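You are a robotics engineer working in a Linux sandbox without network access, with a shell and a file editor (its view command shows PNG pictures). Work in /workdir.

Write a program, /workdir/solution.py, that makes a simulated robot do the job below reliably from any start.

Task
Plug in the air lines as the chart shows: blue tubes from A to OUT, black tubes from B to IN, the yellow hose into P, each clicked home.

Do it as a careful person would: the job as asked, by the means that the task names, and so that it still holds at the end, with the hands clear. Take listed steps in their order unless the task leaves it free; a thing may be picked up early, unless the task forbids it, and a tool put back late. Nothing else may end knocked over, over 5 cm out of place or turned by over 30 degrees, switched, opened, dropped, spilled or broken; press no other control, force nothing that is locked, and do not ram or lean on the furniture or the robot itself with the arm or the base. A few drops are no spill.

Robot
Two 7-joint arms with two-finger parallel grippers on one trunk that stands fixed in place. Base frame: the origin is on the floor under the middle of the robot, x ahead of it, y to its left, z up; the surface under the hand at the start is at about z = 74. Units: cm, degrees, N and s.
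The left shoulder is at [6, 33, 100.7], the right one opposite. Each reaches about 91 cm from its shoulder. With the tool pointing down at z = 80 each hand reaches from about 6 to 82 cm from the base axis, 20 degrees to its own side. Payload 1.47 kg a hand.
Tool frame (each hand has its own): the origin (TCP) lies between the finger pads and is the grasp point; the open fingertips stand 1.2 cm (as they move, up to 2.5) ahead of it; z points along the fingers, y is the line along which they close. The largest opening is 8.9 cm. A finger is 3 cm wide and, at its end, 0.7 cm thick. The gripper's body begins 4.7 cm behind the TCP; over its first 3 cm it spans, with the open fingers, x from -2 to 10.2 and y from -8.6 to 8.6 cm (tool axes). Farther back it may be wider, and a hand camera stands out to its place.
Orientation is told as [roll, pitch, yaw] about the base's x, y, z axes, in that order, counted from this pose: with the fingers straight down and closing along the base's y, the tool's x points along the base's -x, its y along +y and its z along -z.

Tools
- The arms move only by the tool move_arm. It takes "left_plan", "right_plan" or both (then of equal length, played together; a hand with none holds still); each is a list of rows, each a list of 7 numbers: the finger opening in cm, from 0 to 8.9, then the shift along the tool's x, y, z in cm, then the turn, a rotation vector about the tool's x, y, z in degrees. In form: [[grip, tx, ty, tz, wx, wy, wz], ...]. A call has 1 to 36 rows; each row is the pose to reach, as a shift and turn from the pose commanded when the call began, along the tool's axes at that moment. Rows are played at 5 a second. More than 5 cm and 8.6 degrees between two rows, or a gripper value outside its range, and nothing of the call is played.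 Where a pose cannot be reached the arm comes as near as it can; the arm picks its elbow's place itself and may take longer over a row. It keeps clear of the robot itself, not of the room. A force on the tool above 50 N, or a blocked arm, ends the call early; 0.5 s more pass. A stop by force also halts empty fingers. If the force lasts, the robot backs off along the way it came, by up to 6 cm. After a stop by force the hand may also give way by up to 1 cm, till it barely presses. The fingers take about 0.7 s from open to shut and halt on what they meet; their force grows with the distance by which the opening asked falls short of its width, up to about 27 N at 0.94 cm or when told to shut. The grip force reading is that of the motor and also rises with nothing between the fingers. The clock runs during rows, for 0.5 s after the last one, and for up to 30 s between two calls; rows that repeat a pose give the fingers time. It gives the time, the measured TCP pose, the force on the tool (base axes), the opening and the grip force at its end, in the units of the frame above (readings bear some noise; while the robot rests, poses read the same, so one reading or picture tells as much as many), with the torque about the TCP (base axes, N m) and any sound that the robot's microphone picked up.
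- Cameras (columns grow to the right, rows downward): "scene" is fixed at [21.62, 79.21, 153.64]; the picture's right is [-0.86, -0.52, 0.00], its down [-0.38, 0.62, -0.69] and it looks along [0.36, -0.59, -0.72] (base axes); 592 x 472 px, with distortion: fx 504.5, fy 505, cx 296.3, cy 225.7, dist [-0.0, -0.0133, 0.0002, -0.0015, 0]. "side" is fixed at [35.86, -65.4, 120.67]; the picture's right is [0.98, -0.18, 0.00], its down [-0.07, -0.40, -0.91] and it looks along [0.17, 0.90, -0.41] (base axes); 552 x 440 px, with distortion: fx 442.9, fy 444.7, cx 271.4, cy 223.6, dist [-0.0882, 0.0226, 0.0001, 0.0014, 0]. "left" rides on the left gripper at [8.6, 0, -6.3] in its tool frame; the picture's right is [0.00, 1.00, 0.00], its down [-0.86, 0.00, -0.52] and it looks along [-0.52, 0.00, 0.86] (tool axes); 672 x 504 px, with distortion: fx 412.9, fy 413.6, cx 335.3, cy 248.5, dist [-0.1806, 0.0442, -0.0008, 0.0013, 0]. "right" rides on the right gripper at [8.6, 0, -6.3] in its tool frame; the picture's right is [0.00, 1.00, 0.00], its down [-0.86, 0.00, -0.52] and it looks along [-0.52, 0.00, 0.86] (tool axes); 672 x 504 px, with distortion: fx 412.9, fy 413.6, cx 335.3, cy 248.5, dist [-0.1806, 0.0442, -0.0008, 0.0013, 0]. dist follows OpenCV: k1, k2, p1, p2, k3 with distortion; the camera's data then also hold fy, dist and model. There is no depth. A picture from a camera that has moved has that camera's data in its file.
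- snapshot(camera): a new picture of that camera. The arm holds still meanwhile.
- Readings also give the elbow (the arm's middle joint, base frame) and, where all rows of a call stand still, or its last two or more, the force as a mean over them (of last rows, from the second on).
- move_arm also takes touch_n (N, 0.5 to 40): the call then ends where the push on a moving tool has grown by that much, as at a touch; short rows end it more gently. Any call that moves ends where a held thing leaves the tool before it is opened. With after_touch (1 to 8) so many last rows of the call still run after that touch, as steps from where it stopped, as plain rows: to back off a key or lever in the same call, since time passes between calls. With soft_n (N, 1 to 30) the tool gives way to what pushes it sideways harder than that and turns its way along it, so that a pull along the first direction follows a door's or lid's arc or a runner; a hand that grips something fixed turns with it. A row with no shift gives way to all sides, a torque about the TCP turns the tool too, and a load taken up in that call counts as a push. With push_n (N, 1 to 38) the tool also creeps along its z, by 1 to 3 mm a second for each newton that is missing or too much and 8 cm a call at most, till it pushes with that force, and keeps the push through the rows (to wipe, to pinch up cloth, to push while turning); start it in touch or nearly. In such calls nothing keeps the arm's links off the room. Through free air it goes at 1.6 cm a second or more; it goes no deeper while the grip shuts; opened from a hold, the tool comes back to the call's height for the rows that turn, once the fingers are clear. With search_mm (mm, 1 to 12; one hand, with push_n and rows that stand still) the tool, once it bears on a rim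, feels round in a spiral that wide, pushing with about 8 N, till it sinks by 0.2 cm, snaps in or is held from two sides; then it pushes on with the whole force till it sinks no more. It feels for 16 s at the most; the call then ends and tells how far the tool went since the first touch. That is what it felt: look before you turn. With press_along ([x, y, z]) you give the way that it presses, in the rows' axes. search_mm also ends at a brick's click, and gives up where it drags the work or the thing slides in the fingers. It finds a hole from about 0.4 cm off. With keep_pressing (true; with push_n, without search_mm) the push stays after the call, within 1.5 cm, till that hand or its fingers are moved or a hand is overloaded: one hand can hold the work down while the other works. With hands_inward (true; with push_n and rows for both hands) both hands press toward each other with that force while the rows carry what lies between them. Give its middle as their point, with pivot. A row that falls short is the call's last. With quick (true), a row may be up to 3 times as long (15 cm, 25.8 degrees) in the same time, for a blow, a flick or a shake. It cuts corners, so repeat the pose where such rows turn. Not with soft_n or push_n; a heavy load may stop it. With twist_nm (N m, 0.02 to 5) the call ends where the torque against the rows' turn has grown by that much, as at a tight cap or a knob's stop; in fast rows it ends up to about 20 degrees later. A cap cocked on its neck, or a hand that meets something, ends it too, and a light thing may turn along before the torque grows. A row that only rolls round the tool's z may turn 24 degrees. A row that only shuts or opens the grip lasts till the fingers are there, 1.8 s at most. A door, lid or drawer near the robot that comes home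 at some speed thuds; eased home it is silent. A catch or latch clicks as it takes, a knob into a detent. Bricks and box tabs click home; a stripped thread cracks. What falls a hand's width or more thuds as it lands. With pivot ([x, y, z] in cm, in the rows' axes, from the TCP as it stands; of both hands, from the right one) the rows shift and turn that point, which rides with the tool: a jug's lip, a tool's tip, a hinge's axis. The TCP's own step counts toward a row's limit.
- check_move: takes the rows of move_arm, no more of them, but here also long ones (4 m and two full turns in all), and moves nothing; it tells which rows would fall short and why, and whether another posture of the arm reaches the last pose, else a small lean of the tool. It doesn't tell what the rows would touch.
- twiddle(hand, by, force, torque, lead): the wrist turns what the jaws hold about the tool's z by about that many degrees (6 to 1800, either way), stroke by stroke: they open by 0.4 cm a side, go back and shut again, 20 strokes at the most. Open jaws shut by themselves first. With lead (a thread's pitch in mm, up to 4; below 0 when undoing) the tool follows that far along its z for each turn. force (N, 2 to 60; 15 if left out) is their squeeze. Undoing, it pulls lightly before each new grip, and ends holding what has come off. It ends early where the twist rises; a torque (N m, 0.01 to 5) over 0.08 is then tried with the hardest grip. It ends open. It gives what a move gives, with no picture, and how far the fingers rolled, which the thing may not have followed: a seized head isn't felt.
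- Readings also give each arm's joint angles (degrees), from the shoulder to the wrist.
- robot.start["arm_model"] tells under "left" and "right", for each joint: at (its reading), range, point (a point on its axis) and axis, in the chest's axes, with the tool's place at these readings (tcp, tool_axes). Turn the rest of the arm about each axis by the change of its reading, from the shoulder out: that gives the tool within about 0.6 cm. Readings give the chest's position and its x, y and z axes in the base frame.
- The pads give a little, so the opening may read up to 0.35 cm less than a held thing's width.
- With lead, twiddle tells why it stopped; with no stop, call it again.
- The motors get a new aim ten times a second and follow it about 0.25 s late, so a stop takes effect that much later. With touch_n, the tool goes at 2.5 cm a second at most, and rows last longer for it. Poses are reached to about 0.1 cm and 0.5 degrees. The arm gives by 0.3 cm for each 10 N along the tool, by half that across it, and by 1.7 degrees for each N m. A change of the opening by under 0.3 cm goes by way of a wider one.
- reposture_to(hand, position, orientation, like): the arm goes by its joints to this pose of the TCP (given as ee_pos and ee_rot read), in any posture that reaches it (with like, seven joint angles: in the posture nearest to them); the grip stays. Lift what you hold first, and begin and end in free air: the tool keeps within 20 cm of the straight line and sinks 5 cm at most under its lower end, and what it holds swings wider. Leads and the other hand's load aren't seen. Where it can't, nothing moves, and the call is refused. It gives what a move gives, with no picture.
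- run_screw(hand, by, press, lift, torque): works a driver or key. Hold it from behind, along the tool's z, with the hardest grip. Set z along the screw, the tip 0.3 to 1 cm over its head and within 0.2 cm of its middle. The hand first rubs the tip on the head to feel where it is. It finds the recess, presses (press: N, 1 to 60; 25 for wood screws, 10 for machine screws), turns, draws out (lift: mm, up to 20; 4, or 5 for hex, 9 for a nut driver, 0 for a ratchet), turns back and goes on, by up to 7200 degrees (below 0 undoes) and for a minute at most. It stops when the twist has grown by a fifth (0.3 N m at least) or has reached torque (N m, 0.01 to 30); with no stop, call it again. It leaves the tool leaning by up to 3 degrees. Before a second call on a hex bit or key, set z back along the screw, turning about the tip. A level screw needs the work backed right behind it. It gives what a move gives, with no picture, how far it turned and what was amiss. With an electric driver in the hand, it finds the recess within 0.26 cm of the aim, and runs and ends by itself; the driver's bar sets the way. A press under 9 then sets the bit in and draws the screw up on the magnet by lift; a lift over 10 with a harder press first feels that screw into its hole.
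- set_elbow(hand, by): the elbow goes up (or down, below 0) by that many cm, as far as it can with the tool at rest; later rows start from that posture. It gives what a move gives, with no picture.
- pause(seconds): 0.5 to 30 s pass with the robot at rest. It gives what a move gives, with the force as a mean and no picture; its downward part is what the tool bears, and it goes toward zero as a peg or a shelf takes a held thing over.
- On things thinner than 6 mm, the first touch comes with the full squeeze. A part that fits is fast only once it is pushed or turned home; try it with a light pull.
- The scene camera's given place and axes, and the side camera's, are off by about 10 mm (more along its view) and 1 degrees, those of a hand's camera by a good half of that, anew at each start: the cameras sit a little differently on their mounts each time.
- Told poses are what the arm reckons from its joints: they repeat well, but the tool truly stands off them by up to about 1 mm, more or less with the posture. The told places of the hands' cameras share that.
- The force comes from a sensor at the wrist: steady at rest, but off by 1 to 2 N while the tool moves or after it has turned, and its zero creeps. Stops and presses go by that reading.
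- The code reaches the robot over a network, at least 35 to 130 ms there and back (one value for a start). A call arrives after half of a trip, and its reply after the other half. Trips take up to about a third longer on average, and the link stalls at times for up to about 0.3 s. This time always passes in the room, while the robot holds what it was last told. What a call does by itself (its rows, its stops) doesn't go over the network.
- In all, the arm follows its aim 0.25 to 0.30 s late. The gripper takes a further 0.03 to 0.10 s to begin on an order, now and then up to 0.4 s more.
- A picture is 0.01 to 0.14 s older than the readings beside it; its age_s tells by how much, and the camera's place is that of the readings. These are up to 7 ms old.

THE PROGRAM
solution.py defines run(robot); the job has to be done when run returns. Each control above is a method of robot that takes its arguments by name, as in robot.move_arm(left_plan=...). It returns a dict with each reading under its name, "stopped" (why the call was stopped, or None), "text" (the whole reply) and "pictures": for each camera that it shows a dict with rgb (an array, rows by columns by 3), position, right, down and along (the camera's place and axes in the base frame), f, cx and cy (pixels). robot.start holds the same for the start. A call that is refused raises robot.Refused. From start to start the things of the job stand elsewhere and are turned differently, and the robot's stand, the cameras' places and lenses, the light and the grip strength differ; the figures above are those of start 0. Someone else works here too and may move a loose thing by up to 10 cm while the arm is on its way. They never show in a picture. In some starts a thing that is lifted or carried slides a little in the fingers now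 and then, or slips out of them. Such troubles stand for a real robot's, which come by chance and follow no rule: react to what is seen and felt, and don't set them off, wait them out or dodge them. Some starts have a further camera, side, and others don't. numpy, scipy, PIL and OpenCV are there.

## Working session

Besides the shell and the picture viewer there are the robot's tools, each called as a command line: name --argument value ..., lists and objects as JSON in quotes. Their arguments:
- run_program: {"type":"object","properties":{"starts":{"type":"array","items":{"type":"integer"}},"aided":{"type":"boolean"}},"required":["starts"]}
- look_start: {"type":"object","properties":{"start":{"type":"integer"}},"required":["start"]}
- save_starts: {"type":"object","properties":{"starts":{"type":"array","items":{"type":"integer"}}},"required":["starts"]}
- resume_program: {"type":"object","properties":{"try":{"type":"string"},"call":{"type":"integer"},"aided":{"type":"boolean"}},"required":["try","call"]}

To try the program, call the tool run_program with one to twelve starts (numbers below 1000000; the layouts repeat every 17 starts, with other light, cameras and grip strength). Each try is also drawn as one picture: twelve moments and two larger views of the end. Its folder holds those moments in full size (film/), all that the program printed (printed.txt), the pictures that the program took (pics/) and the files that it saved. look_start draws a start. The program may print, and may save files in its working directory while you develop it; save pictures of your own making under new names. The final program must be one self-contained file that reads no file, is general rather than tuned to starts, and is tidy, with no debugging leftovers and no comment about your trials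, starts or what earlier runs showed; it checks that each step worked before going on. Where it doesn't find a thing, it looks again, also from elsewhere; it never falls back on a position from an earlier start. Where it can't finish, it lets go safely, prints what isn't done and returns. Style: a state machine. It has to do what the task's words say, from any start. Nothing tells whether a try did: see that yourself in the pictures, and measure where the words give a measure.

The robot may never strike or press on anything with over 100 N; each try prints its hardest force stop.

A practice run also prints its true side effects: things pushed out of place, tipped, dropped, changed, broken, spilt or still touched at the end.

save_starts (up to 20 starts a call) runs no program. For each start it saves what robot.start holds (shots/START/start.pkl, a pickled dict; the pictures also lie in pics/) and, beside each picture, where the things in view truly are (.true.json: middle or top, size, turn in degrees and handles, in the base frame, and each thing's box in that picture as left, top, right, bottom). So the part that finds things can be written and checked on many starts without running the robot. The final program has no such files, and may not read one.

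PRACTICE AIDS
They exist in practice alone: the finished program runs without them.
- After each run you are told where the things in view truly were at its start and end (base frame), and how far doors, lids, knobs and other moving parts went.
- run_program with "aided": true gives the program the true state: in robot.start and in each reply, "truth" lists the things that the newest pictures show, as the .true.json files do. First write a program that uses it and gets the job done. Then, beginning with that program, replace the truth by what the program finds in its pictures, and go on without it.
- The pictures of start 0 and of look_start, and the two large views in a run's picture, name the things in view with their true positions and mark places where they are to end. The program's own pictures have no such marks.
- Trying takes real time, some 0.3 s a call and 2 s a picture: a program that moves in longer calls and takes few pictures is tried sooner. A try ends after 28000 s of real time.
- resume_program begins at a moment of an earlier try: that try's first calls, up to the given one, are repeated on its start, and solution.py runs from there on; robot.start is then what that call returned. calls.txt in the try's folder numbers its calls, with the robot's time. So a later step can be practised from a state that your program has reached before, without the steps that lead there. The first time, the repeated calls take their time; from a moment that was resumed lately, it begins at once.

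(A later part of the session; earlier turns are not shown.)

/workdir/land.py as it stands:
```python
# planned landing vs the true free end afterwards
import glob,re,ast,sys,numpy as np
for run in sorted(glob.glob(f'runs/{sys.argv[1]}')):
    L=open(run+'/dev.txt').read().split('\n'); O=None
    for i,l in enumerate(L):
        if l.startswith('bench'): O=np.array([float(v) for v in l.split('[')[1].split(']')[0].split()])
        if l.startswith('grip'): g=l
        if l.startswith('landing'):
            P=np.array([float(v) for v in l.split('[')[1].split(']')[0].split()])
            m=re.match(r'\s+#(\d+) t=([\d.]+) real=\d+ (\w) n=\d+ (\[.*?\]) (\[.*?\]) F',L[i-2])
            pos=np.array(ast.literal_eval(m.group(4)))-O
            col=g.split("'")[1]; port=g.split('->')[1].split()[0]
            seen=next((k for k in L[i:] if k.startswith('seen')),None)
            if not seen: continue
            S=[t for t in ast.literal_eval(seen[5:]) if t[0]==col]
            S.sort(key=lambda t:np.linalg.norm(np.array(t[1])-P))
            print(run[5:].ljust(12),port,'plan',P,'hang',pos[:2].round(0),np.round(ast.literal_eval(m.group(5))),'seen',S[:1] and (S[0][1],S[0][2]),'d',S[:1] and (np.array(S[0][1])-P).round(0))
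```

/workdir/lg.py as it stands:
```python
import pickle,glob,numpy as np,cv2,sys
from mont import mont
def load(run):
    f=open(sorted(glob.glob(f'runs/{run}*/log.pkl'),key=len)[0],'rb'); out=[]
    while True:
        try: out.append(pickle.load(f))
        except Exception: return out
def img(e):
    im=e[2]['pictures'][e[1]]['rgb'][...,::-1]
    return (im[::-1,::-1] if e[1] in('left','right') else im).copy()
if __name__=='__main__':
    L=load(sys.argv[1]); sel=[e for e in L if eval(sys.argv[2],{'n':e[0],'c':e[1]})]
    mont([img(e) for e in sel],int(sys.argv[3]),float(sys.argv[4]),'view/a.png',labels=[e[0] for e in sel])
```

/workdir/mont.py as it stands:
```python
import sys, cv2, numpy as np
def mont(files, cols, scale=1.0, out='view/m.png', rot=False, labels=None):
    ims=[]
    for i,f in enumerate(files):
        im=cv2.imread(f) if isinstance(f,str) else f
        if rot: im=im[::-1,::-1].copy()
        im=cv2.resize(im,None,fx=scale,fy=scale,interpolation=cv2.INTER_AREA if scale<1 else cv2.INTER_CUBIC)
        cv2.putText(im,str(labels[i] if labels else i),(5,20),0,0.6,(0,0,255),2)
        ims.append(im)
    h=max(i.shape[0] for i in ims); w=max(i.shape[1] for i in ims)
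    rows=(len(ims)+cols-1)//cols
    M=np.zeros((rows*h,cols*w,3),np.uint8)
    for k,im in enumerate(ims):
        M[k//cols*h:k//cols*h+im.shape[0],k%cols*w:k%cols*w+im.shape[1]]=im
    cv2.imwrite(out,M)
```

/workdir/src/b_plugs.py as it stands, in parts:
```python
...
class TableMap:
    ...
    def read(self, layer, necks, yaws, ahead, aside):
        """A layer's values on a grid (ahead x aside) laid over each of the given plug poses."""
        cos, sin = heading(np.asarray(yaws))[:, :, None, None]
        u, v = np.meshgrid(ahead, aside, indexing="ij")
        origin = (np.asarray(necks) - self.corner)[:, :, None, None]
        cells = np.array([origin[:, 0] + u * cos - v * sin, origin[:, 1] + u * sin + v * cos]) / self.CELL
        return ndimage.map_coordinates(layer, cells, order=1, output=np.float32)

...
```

```bash
cd /workdir; python3 - <<'EOF'
from lg import *
ims=[];lab=[]
for r in ('045_start137','045_start140','045_start142'):
    L=load(r); e=[e for e in L if e[1]=='left'][-1]; ims.append(img(e)); lab.append(r)
mont(ims,3,0.9,'view/a.png',labels=lab)
EOF
for s in 137 140 142; do python3 ins.py "045_start$s" | cut -c1-150; done; grep -c "thud" runs/045*/dev.txt | tr '\n' ' '; python3 land.py '045*' | awk '/seen \[\]/'
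```

```text
045_start137 96 2A          CLICK x=-1.85 dyz=-0.05,0.08 rot [0.3, 3.3, 0.2] went [0.97, 0.0, 0.03] dt=4.0 pull 5.63 held None
045_start137 116 lifter OUT  CLICK x=-1.93 dyz=0.07,0.03 rot [-1.1, 3.4, 0.0] went [0.85, 0.01, 0.0] dt=4.5 pull 6.14 held None
045_start137 144 1A          CLICK x=-1.86 dyz=-0.04,0.04 rot [-0.4, 4.0, 0.0] went [1.01, 0.02, 0.11] dt=4.1 pull 6.25 held None
045_start137 170 pusher OUT  CLICK x=-1.78 dyz=-0.01,0.13 rot [30.0, 3.2, 1.9] went [0.8, -0.01, 0.06] dt=4.9 pull 4.05 held None
045_start137 196 2B          CLICK x=-1.68 dyz=-0.10,0.04 rot [0.2, 4.0, 0.0] went [0.82, -0.01, 0.12] dt=4.8 pull 5.48 held None
045_start137 215 lifter IN   CLICK x=-2.15 dyz=-0.01,0.03 rot [-0.8, 2.6, 0.0] went [0.72, 0.02, 0.15] dt=4.3 pull 7.01 held None
045_start137 243 1B          CLICK x=-1.62 dyz=-0.08,0.05 rot [0.2, 3.8, 0.1] went [0.82, -0.01, 0.05] dt=5.3 pull 6.63 held None
045_start137 261 pusher IN   CLICK x=-1.71 dyz=-0.04,0.02 rot [15.2, 3.4, 0.9] went [0.99, -0.01, 0.0] dt=4.5 pull 4.68 held None
045_start137 283 P           CLICK x=-1.91 dyz=-0.11,0.04 rot [0.9, 2.7, 0.9] went [0.98, -0.07, 0.04] dt=3.9 pull 5.63 held None
045_start140 102 2A          CLICK x=-1.78 dyz=-0.19,0.10 rot [0.6, 4.8, 0.0] went [0.85, -0.01, 0.09] dt=5.4 pull 6.16 held None
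045_start140 120 lifter OUT  CLICK x=-2.00 dyz=-0.01,0.08 rot [-1.4, 3.7, -0.3] went [0.82, 0.02, 0.02] dt=4.7 pull 7.36 held None
045_start140 170 1A          CLICK x=-2.07 dyz=-0.10,0.07 rot [-0.1, 4.0, 0.2] went [1.28, -0.05, 0.15] dt=3.7 pull 6.53 held None
045_start140 212 pusher OUT  CLICK x=-1.76 dyz=-0.24,-0.03 rot [20.4, 2.9, 1.5] went [1.45, -0.28, 0.09] dt=6.3 pull 6.04 held None
045_start140 236 2B          CLICK x=-1.98 dyz=-0.23,0.00 rot [0.2, 3.9, 0.0] went [1.26, -0.04, 0.11] dt=3.6 pull 6.31 held None
045_start140 255 lifter IN   CLICK x=-1.93 dyz=0.01,-0.06 rot [-0.5, 3.3, 0.0] went [1.06, 0.01, 0.0] dt=4.0 pull 7.9 held None
045_start140 282 1B          CLICK x=-1.79 dyz=-0.12,-0.15 rot [0.0, 6.8, 0.1] went [1.43, -0.05, -0.07] dt=7.9 pull 7.14 held None
045_start140 300 pusher IN   CLICK x=-1.75 dyz=-0.22,0.01 rot [0.3, 3.0, 0.1] went [1.41, -0.22, 0.22] dt=6.2 pull 6.6 held None
045_start140 323 P           CLICK x=-1.86 dyz=-0.18,0.12 rot [1.0, 2.8, 1.0] went [0.98, -0.06, 0.02] dt=4.0 pull 7.18 held None
045_start142 95 2A          CLICK x=-1.76 dyz=-0.11,0.07 rot [1.0, 4.1, 0.3] went [0.81, -0.03, 0.03] dt=4.9 pull 6.56 held None
045_start142 113 lifter OUT  CLICK x=-1.99 dyz=-0.15,0.00 rot [-0.1, 3.0, 0.9] went [0.82, -0.06, 0.0] dt=13.1 pull 7.45 held None
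045_start142 140 1A          CLICK x=-1.71 dyz=-0.11,0.09 rot [1.1, 3.3, 0.5] went [0.76, -0.05, 0.19] dt=5.9 pull 5.87 held None
045_start142 165 pusher OUT  CLICK x=-1.62 dyz=-0.01,-0.08 rot [12.4, 3.7, 0.3] went [0.82, 0.09, 0.02] dt=14.9 pull 5.32 held None
045_start142 190 2B          CLICK x=-1.67 dyz=0.00,-0.05 rot [1.1, 4.3, 0.6] went [1.04, -0.03, 0.14] dt=4.3 pull 4.81 held None
045_start142 209 lifter IN   CLICK x=-1.98 dyz=-0.14,0.04 rot [-1.2, 3.1, 0.0] went [1.09, 0.03, 0.01] dt=3.7 pull 7.38 held None
045_start142 235 1B          CLICK x=-1.59 dyz=-0.04,-0.29 rot [-0.3, 7.7, 0.0] went [1.47, -0.04, -0.16] dt=8.1 pull 7.24 held None
045_start142 253 pusher IN   CLICK x=-1.58 dyz=-0.13,0.01 rot [0.0, 4.0, 0.3] went [0.87, -0.01, 0.01] dt=5.1 pull 6.34 held None
045_start142 275 P           CLICK x=-1.97 dyz=-0.07,-0.05 rot [1.3, 3.7, 1.3] went [0.95, -0.1, 0.17] dt=4.0 pull 6.32 held None
runs/045_start136/dev.txt:0 runs/045_start137/dev.txt:0 runs/045_start138/dev.txt:0 runs/045_start139/dev.txt:0 runs/045_start140/dev.txt:0 runs/045_start141/dev.txt:0 runs/045_start142/dev.txt:0 runs/045_start143/dev.txt:0 runs/045_start144/dev.txt:0 runs/045_start145/dev.txt:0 runs/045_start146/dev.txt:0 runs/045_start147/dev.txt:0 
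```

View /workdir/view/a.png

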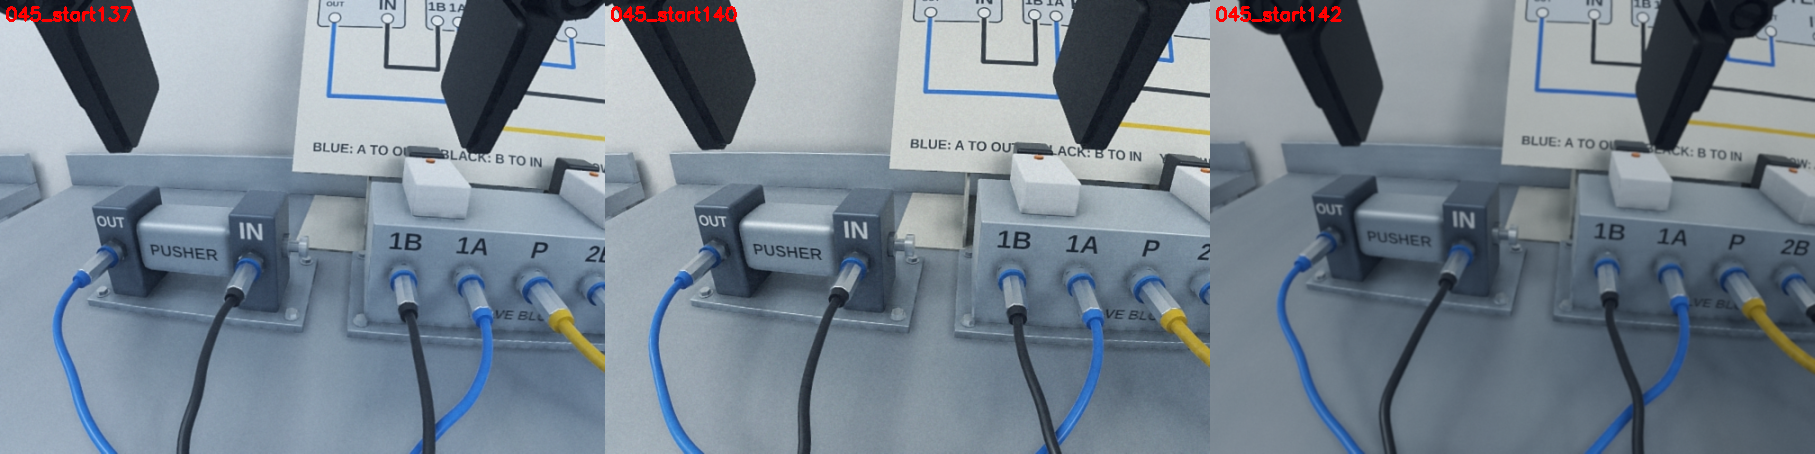

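```bash
cd /workdir; cat > near.py <<'EOF'
import glob,sys,re,ast
for run in [r for p in sys.argv[1:] for r in sorted(glob.glob('runs/'+p))]:
    L=open(run+'/dev.txt').read().split('\n'); n=0; st=None; prev=None; notes=[]; shifts=0; fmax=0
    for l in L:
        m=re.match(r'\s+#(\d+) ',l)
        if m:
            n=int(m.group(1)); f=re.search(r' F (\[.*?\])',l)
            if f:
                F=sum(v*v for v in ast.literal_eval(f.group(1)))**.5
                if F>12 and st!='INSERT': notes.append(f'#{n} force {F:.0f} in {st}')
                fmax=max(fmax,F)
            if 'thud' in l: notes.append(f'#{n} thud')
        if l.startswith('=='):
            prev,st=st,l.split()[1]
            if prev=='CHOOSE' and st=='SURVEY': notes.append(f'#{n} look again')
        if l.startswith('!!'): notes.append(f'#{n} {l}')
        if l.startswith('grip') and st=='PICK':
            sc=float(re.search(r', ([\d.]+)\) ',l).group(1)); d=float(l.split('depth')[1]); room=float(l.split('room')[1].split()[0]); shift='-> (' in l; shifts+=shift
            if sc<.45 or d>.56 or room<.4 or 'PART' in l or (not shift and d>.15): notes.append(f'#{n} {l[5:]}')
    print(run[5:],'shifts',shifts,'Fmax',round(fmax)); [print('    ',x[:170]) for x in notes]
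EOF
python3 near.py '044*' '045*'
```

```text
044_start128 shifts 3 Fmax 11
     #120 left ('blue', [-25.0, 37.0], 99, 0.39) 1.05 0.0 0.0  room 1.03 strain 0.0 -> 1A depth 0.01
     #148 left ('black', [-2.4, 28.4], 84, 0.82) 1.05 0 -24  room 0.91 strain 0.0 -> ('black', [-8.0, 42.0], 90, 0.82) depth 0.69
044_start129 shifts 3 Fmax 10
     #74 left ('blue', [-20.4, 21.5], 92, 0.71) 1.05 0.0 0.0 PART room 0.7 strain 0.0 -> 2A depth 0.25
     #119 left ('blue', [-5.0, 23.4], 87, 0.81) 1.05 0 -8  room 0.01 strain 0.0 -> ('blue', [-10.9, 23.4], 87, 0.81) depth 0.33
044_start130 shifts 3 Fmax 13
     #71 left ('black', [-6.1, 28.0], 90, 0.82) 1.05 0 0  room 0.05 strain 0.0 -> ('black', [-3.5, 42.0], 90, 0.82) depth 0.52
044_start131 shifts 4 Fmax 12
044_start132 shifts 3 Fmax 10
     #240 look again
     #254 look again
     #275 left ('black', [-24.4, 38.8], 86, 0.4) 1.05 0.0 0.0  room 0.96 strain 0.0 -> pusher IN depth 0.03
044_start133 shifts 3 Fmax 12
     #228 left ('black', [-11.9, 42.1], 92, 0.41) 1.05 0.0 0.0  room 1.15 strain 0.0 -> 1B depth -0.08
044_start134 shifts 4 Fmax 10
     #71 left ('black', [-16.3, 21.4], 100, 0.73) 1.05 0 0  room 0.06 strain 0.0 -> ('black', [-24.9, 42.0], 90, 0.73) depth 0.61
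044_start135 shifts 3 Fmax 10
045_start136 shifts 2 Fmax 9
045_start137 shifts 3 Fmax 10
045_start138 shifts 2 Fmax 10
     #58 left ('black', [-10.5, 32.7], 94, 0.7) 1.05 0 0.0 PART room 0.7 strain 0.0 -> ('black', [-13.3, 40.4], 90, 0.7) depth 0.19
     #122 left ('blue', [-15.4, -21.2], -93, 0.3) 1.05 0.0 0.0 PART room 0.7 strain 0.01 -> 1A depth -0.05
045_start139 shifts 2 Fmax 9
045_start140 shifts 5 Fmax 10
     #94 left ('blue', [-23.1, 38.5], 92, 0.75) 1.05 0.0 0.0 PART room 0.7 strain 0.0 -> 2A depth 0.29
045_start141 shifts 3 Fmax 11
     #74 left ('blue', [-24.1, 22.6], 93, 0.81) 1.05 0.0 0.0 PART room 0.7 strain 0.0 -> 2A depth 0.01
045_start142 shifts 3 Fmax 11
     #71 left ('black', [-18.2, 23.9], 86, 0.75) 1.05 0 0  room 0.31 strain 0.0 -> ('black', [-21.3, 42.0], 90, 0.75) depth 0.44
045_start143 shifts 2 Fmax 9
     #145 left ('blue', [-25.1, 30.6], 80, 0.74) 1.05 0.0 0.0 PART room 0.7 strain 0.0 -> pusher OUT depth -0.04
045_start144 shifts 4 Fmax 9
     #130 left ('blue', [-1.5, 39.1], 90, 0.76) 1.05 180 0  room 1.05 strain 0.0 -> ('blue', [-5.0, 42.1], 90, 0.76) depth 0.92
045_start145 shifts 3 Fmax 12
045_start146 shifts 3 Fmax 10
     #75 left ('blue', [-20.3, 21.5], 93, 0.67) 1.05 0.0 0.0 PART room 0.7 strain 0.0 -> 2A depth 0.27
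     #122 left ('blue', [-4.9, 23.4], 86, 0.63) 1.05 0 -16  room 0.09 strain 0.0 -> ('blue', [-10.8, 23.4], 86, 0.63) depth 0.36
045_start147 shifts 3 Fmax 9
     #71 left ('black', [-6.2, 28.2], 94, 0.8) 1.05 0 0  room 0.03 strain 0.0 -> ('black', [-3.5, 42.0], 90, 0.8) depth 0.45
```

```bash
cd /workdir; python3 sh.py 045_start144 120 150 -m | cut -c1-330; echo; python3 sh.py 045_start138 95 140
```

```text
  #121 t=245.5 l n=15 [43.03, 55.57, 106.92] [-0.3, -0.1, 89.9] F [0.4, -0.4, -0.2] w 8.83 0.1 q [19, -13, -44, 110, -9, 80, -114]
  #122 t=247.3 l n=0 [43.06, 55.48, 106.9] [-0.4, -0.2, 89.8] F [0.6, -0.5, 0.1] w 8.83 0.1 q [-30, -9, -2, 110, 0, 78, -121]
seen [('black', [-7.7, -2.4], -87, 0.89), ('blue', [-1.7, -5.5], -92, 0.86), ('black', [-17.7, -2.4], -87, 0.83), ('yellow', [-25.6, -26.9], 74, 0.77), ('blue', [-1.5, 39.1], 90, 0.76), ('black', [-9.9, 42.1], 92, 0.69), ('black', [-19.2, 41.9], 90, 0.64)]
== CHOOSE  # 123
grip left ('blue', [-1.5, 39.1], 90, 0.76) 1.05 180 0  room 1.05 strain 0.0 -> ('blue', [-5.0, 42.1], 90, 0.76) depth -0.01
== PICK  # 123
  #124 t=254.6 l n=25 [57.19, 58.1, 93.83] [-0.1, -0.3, -103.8] F [0.3, 0.1, -0.1] w 2.83 0.1 q [-21, 21, -6, 95, 3, 65, 48]
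  #125 t=256.7 l n=3 [58.55, 58.41, 89.15] [0.0, 0.2, -90.1] F [0.0, 0.0, 0.0] w 2.83 0.0 q [-19, 26, -8, 96, 4, 59, 62]
  #127 t=258.6 l n=5 [58.4, 58.27, 79.05] [0.0, 0.1, -90.1] F [0.5, 0.3, -0.3] w 2.83 0.1 q [-21, 34, -6, 101, 4, 46, 62]
  #128 t=259.9 l n=3 [58.43, 58.26, 77.5] [0.0, 0.1, -90.1] F [0.0, 0.1, -0.5] w 2.83 0.1 q [-21, 36, -5, 101, 4, 44, 61]
  #129 t=261.4 l n=10 [58.5, 58.3, 77.2] [0.0, 0.1, -90.1] F [-0.6, -0.2, 1.3] w 2.81 0.1 q [-21, 36, -5, 101, 4, 44, 61] the force on the tool changed by as much as was asked{'stopped in row 5 (left hand)': "the force on the tool
  #130 t=262.9 l n=3 [58.59, 58.33, 77.46] [0.2, 0.2, -90.1] F [0.09, -0.02, 3.28] w 1.13 28.3 q [-21, 36, -6, 100, 4, 44, 61]
grip left ('blue', [-1.5, 39.1], 90, 0.76) 1.05 180 0  room 1.05 strain 0.0 -> ('blue', [-5.0, 42.1], 90, 0.76) depth 0.92
== PUT_DOWN  # 130
  #131 t=264.8 l n=6 [54.78, 61.29, 77.48] [0.1, -0.3, -89.7] F [-0.5, -0.3, 4.2] w 1.13 27.3 q [-24, 33, -6, 106, 6, 42, 56]
  #132 t=266.0 l n=10 [54.8, 61.31, 77.5] [0.1, -0.3, -89.7] F [0.0, -0.4, 0.9] w 1.13 27.7 q [-24, 33, -6, 106, 6, 42, 56] the force on the tool changed by as much as was asked{'stopped in row 3 (left hand)': "the force on the to
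  #133 t=268.4 l n=3 [54.82, 61.2, 77.37] [0.1, -0.3, -89.7] F [0.13, -0.22, 0.03] w 4.99 0.0 q [-24, 33, -6, 106, 6, 42, 56]
  #134 t=270.3 l n=6 [54.8, 61.34, 89.86] [-0.1, -0.3, -89.8] F [0.2, 0.1, -0.5] w 4.99 0.0 q [-23, 22, -8, 100, 4, 59, 58]
== SURVEY  # 134
  #135 t=275.9 l n=25 [42.32, 22.39, 103.92] [0.0, 0.3, 103.8] F [0.4, -0.1, 0.0] w 8.88 0.1 q [6, -20, 9, 125, 3, 75, -63]
  #136 t=279.8 l n=16 [34.55, -1.93, 110.7] [0.0, -0.1, 0.0] F [0.6, -0.5, 0.4] w 8.88 0.0 q [30, -5, 19, 99, 2, 86, -131]
  #138 t=282.7 l n=10 [34.52, 26.15, 110.84] [0.2, 0.1, 0.0] F [0.3, -0.4, 0.3] w 8.88 0.0 q [18, -35, -3, 125, -2, 90, -164]
  #140 t=286.6 l n=15 [42.87, 55.67, 106.77] [0.0, 0.1, 90.1] F [0.2, -0.2, 0.4] w 8.88 0.1 q [-8, -10, -22, 110, -4, 79, -118]
seen [('blue', [-1.5, -2.4], -84, 0.9), ('black', [-7.7, -2.3], -88, 0.86), ('black', [-17.7, -2.5], -88, 0.82), ('yellow', [-25.6, -27.0], 74, 0.77), ('blue', [-5.2, 42.0], 92, 0.72), ('black', [-10.0, 42.3], 90, 0.69), ('black', [-19.2, 42.0], 90, 0.66)]
== CHOOSE  # 141
grip left ('blue', [-5.2, 42.0], 92, 0.72) 1.05 0.0 0.0  room 0.94 strain 0.0 -> 1A depth 0.92
== PICK  # 141
  #142 t=290.2 l n=7 [54.83, 61.19, 89.02] [0.3, -0.2, 91.4] F [0.4, 0.1, 0.3] w 2.76 0.1 q [-12, 23, -21, 101, 9, 58, -125]
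  #144 t=291.9 l n=4 [54.7, 61.13, 78.99] [-0.2, 0.3, 91.5] F [0.8, -0.3, 0.4] w 2.76 0.1 q [-14, 32, -18, 106, 14, 44, -128]
  #145 t=292.9 l n=2 [54.68, 61.21, 77.55] [-0.1, -0.2, 91.4] F [0.2, 0.1, 0.1] w 2.76 0.0 q [-14, 34, -17, 106, 14, 42, -128]
  #146 t=295.7 l n=11 [54.71, 61.22, 76.46] [-0.1, -0.2, 91.4] F [-0.6, -0.1, 0.3] w 2.81 0.4 q [-15, 35, -17, 106, 14, 41, -128] the force on the tool changed by as much as was asked{'stopped in row 11 (left hand)': "the force on
  #147 t=297.3 l n=3 [54.71, 61.22, 76.49] [-0.1, -0.2, 91.4] F [-0.38, -0.1, 0.51] w 1.4 27.9 q [-15, 35, -17, 106, 14, 41, -128]
grip left ('blue', [-5.2, 42.0], 92, 0.72) 1.05 0.0 0.0  room 0.94 strain 0.0 -> 1A depth -0.05
== LAY_OUT  # 147
  #148 t=304.3 l n=26 [46.08, 35.29, 124.74] [0.2, 0.2, 91.5] F [0.2, 0.1, -1.0] w 1.36 27.9 q [3, -4, -6, 74, 0, 110, -91]
  #149 t=308.5 l n=17 [43.5, 59.17, 124.51] [-32.3, -21.6, 33.0] F [-0.8, -0.2, -0.7] w 1.4 27.9 q [40, -38, -59, 94, -4, 80, -175]
  #150 t=311.7 l n=13 [43.48, 59.17, 124.51] [-32.3, -21.6, 33.0] F [-0.29, -0.18, -0.66] w 1.36 27.9 q [39, -38, -59, 94, -4, 80, -175]

grip right ('blue', [-21.6, -38.5], -75, 0.78) 1.05 0.0 0.0  room 1.15 strain 0.0 -> lifter OUT depth -0.12
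== CARRY  # 95 == INSERT  # 97 == SURVEY  # 104 seen [('blue', [-12.2, 23.6], 86, 0.75), ('black', [-3.5, -3.5], -86, 0.72), ('yellow', [-28.9, -28.4], 76, 0.7), ('black', [-7.3, -3.8], -84, 0.68), ('black', [-13.6, 40.3], 93, 0.65), ('black', [-8.2, 40.6], 98, 0.63), ('blue', [-15.4, -21.2], -93, 0.3)]
== CHOOSE  # 112 grip left ('blue', [-15.4, -21.2], -93, 0.3) 1.05 0.0 0.0 PART room 0.7 strain 0.01 -> 1A depth -0.12
== PICK  # 112 grip left ('blue', [-15.4, -21.2], -93, 0.3) 1.05 0.0 0.0 PART room 0.7 strain 0.01 -> 1A depth -0.05
== LAY_OUT  # 122 landing [-21.5  35.3]
== INSERT  # 129 == SURVEY  # 136 
```

```bash
cd /workdir; python3 - <<'EOF'
from lg import *
ims=[];lab=[]
for r,a,b in (('045_start144',118,128),('045_start138',104,118)):
    for e in load(r):
        if a<=e[0]<=b: ims.append(img(e)); lab.append(f'{r[-3:]}#{e[0]}')
mont(ims,3,0.7,'view/a.png',labels=lab)
EOF
```

```text
(no output)
```

View /workdir/view/a.png

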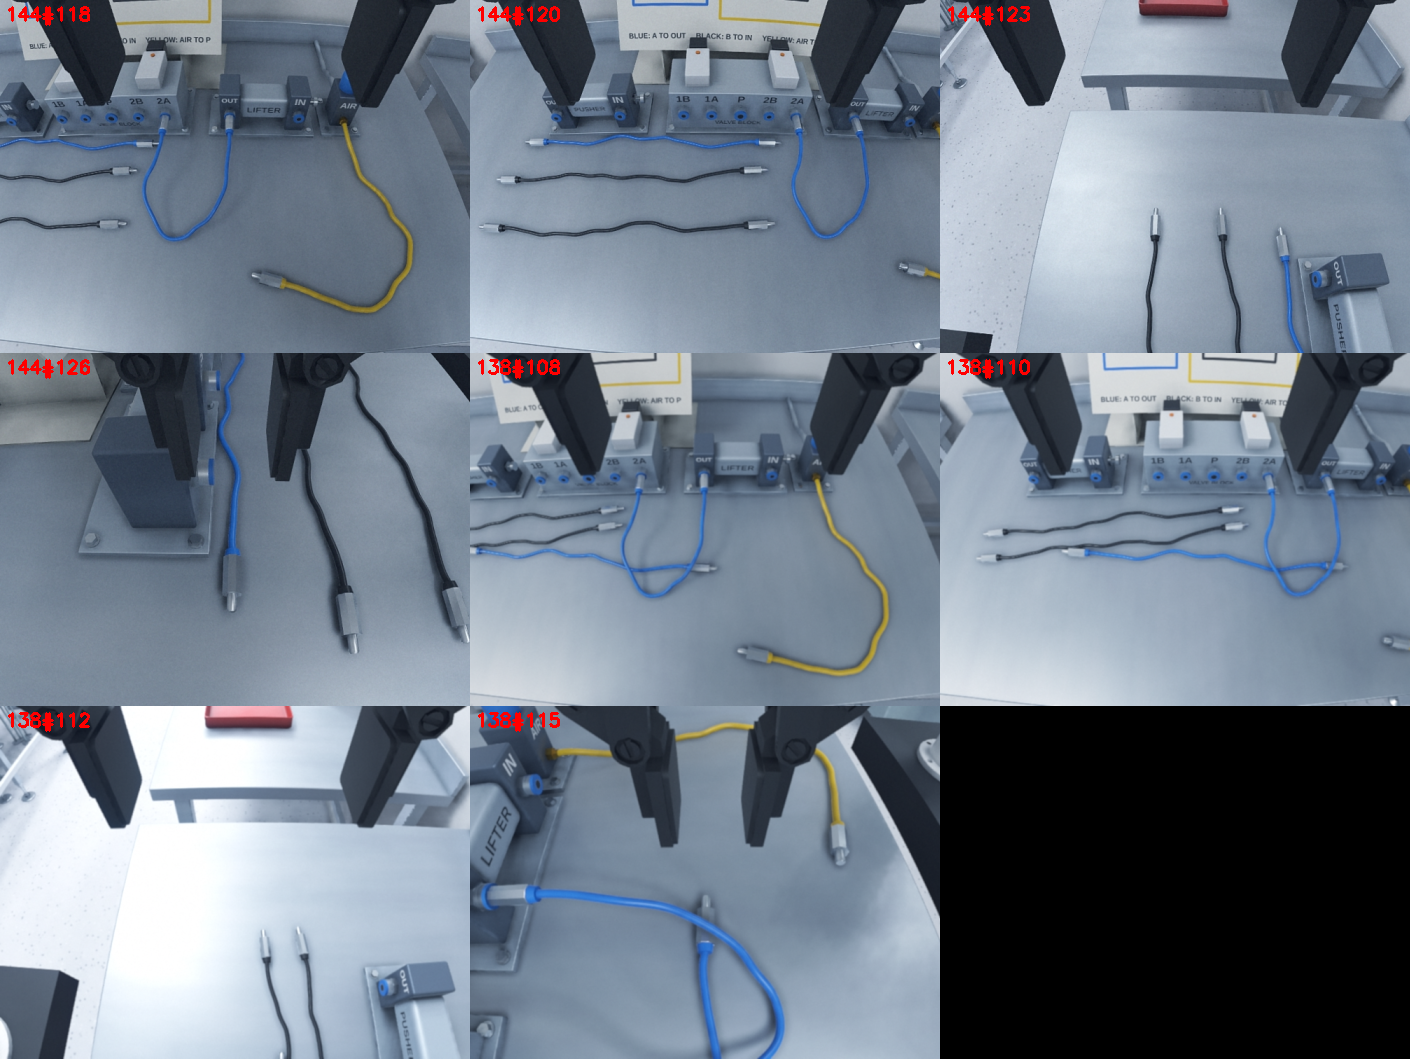

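```bash
cd /workdir; python3 - <<'EOF'
import glob,cv2
from mont import mont
ims=[];lab=[]
for r in ('045_start137','045_start139','045_start145','045_start146','044_start128','044_start129'):
    f=sorted(glob.glob(f'runs/{r}/film/*.png'))[-1]; ims.append(cv2.imread(f)); lab.append(r)
for r in ('045_start137','045_start139','045_start145'):
    ims.append(cv2.imread(f'runs/{r}/film.png')[600:,640:]); lab.append(r)
ims=[cv2.resize(i,(590,430)) for i in ims]
mont(ims,3,0.9,'view/a.png',labels=lab)
EOF
```

```text
(no output)
```

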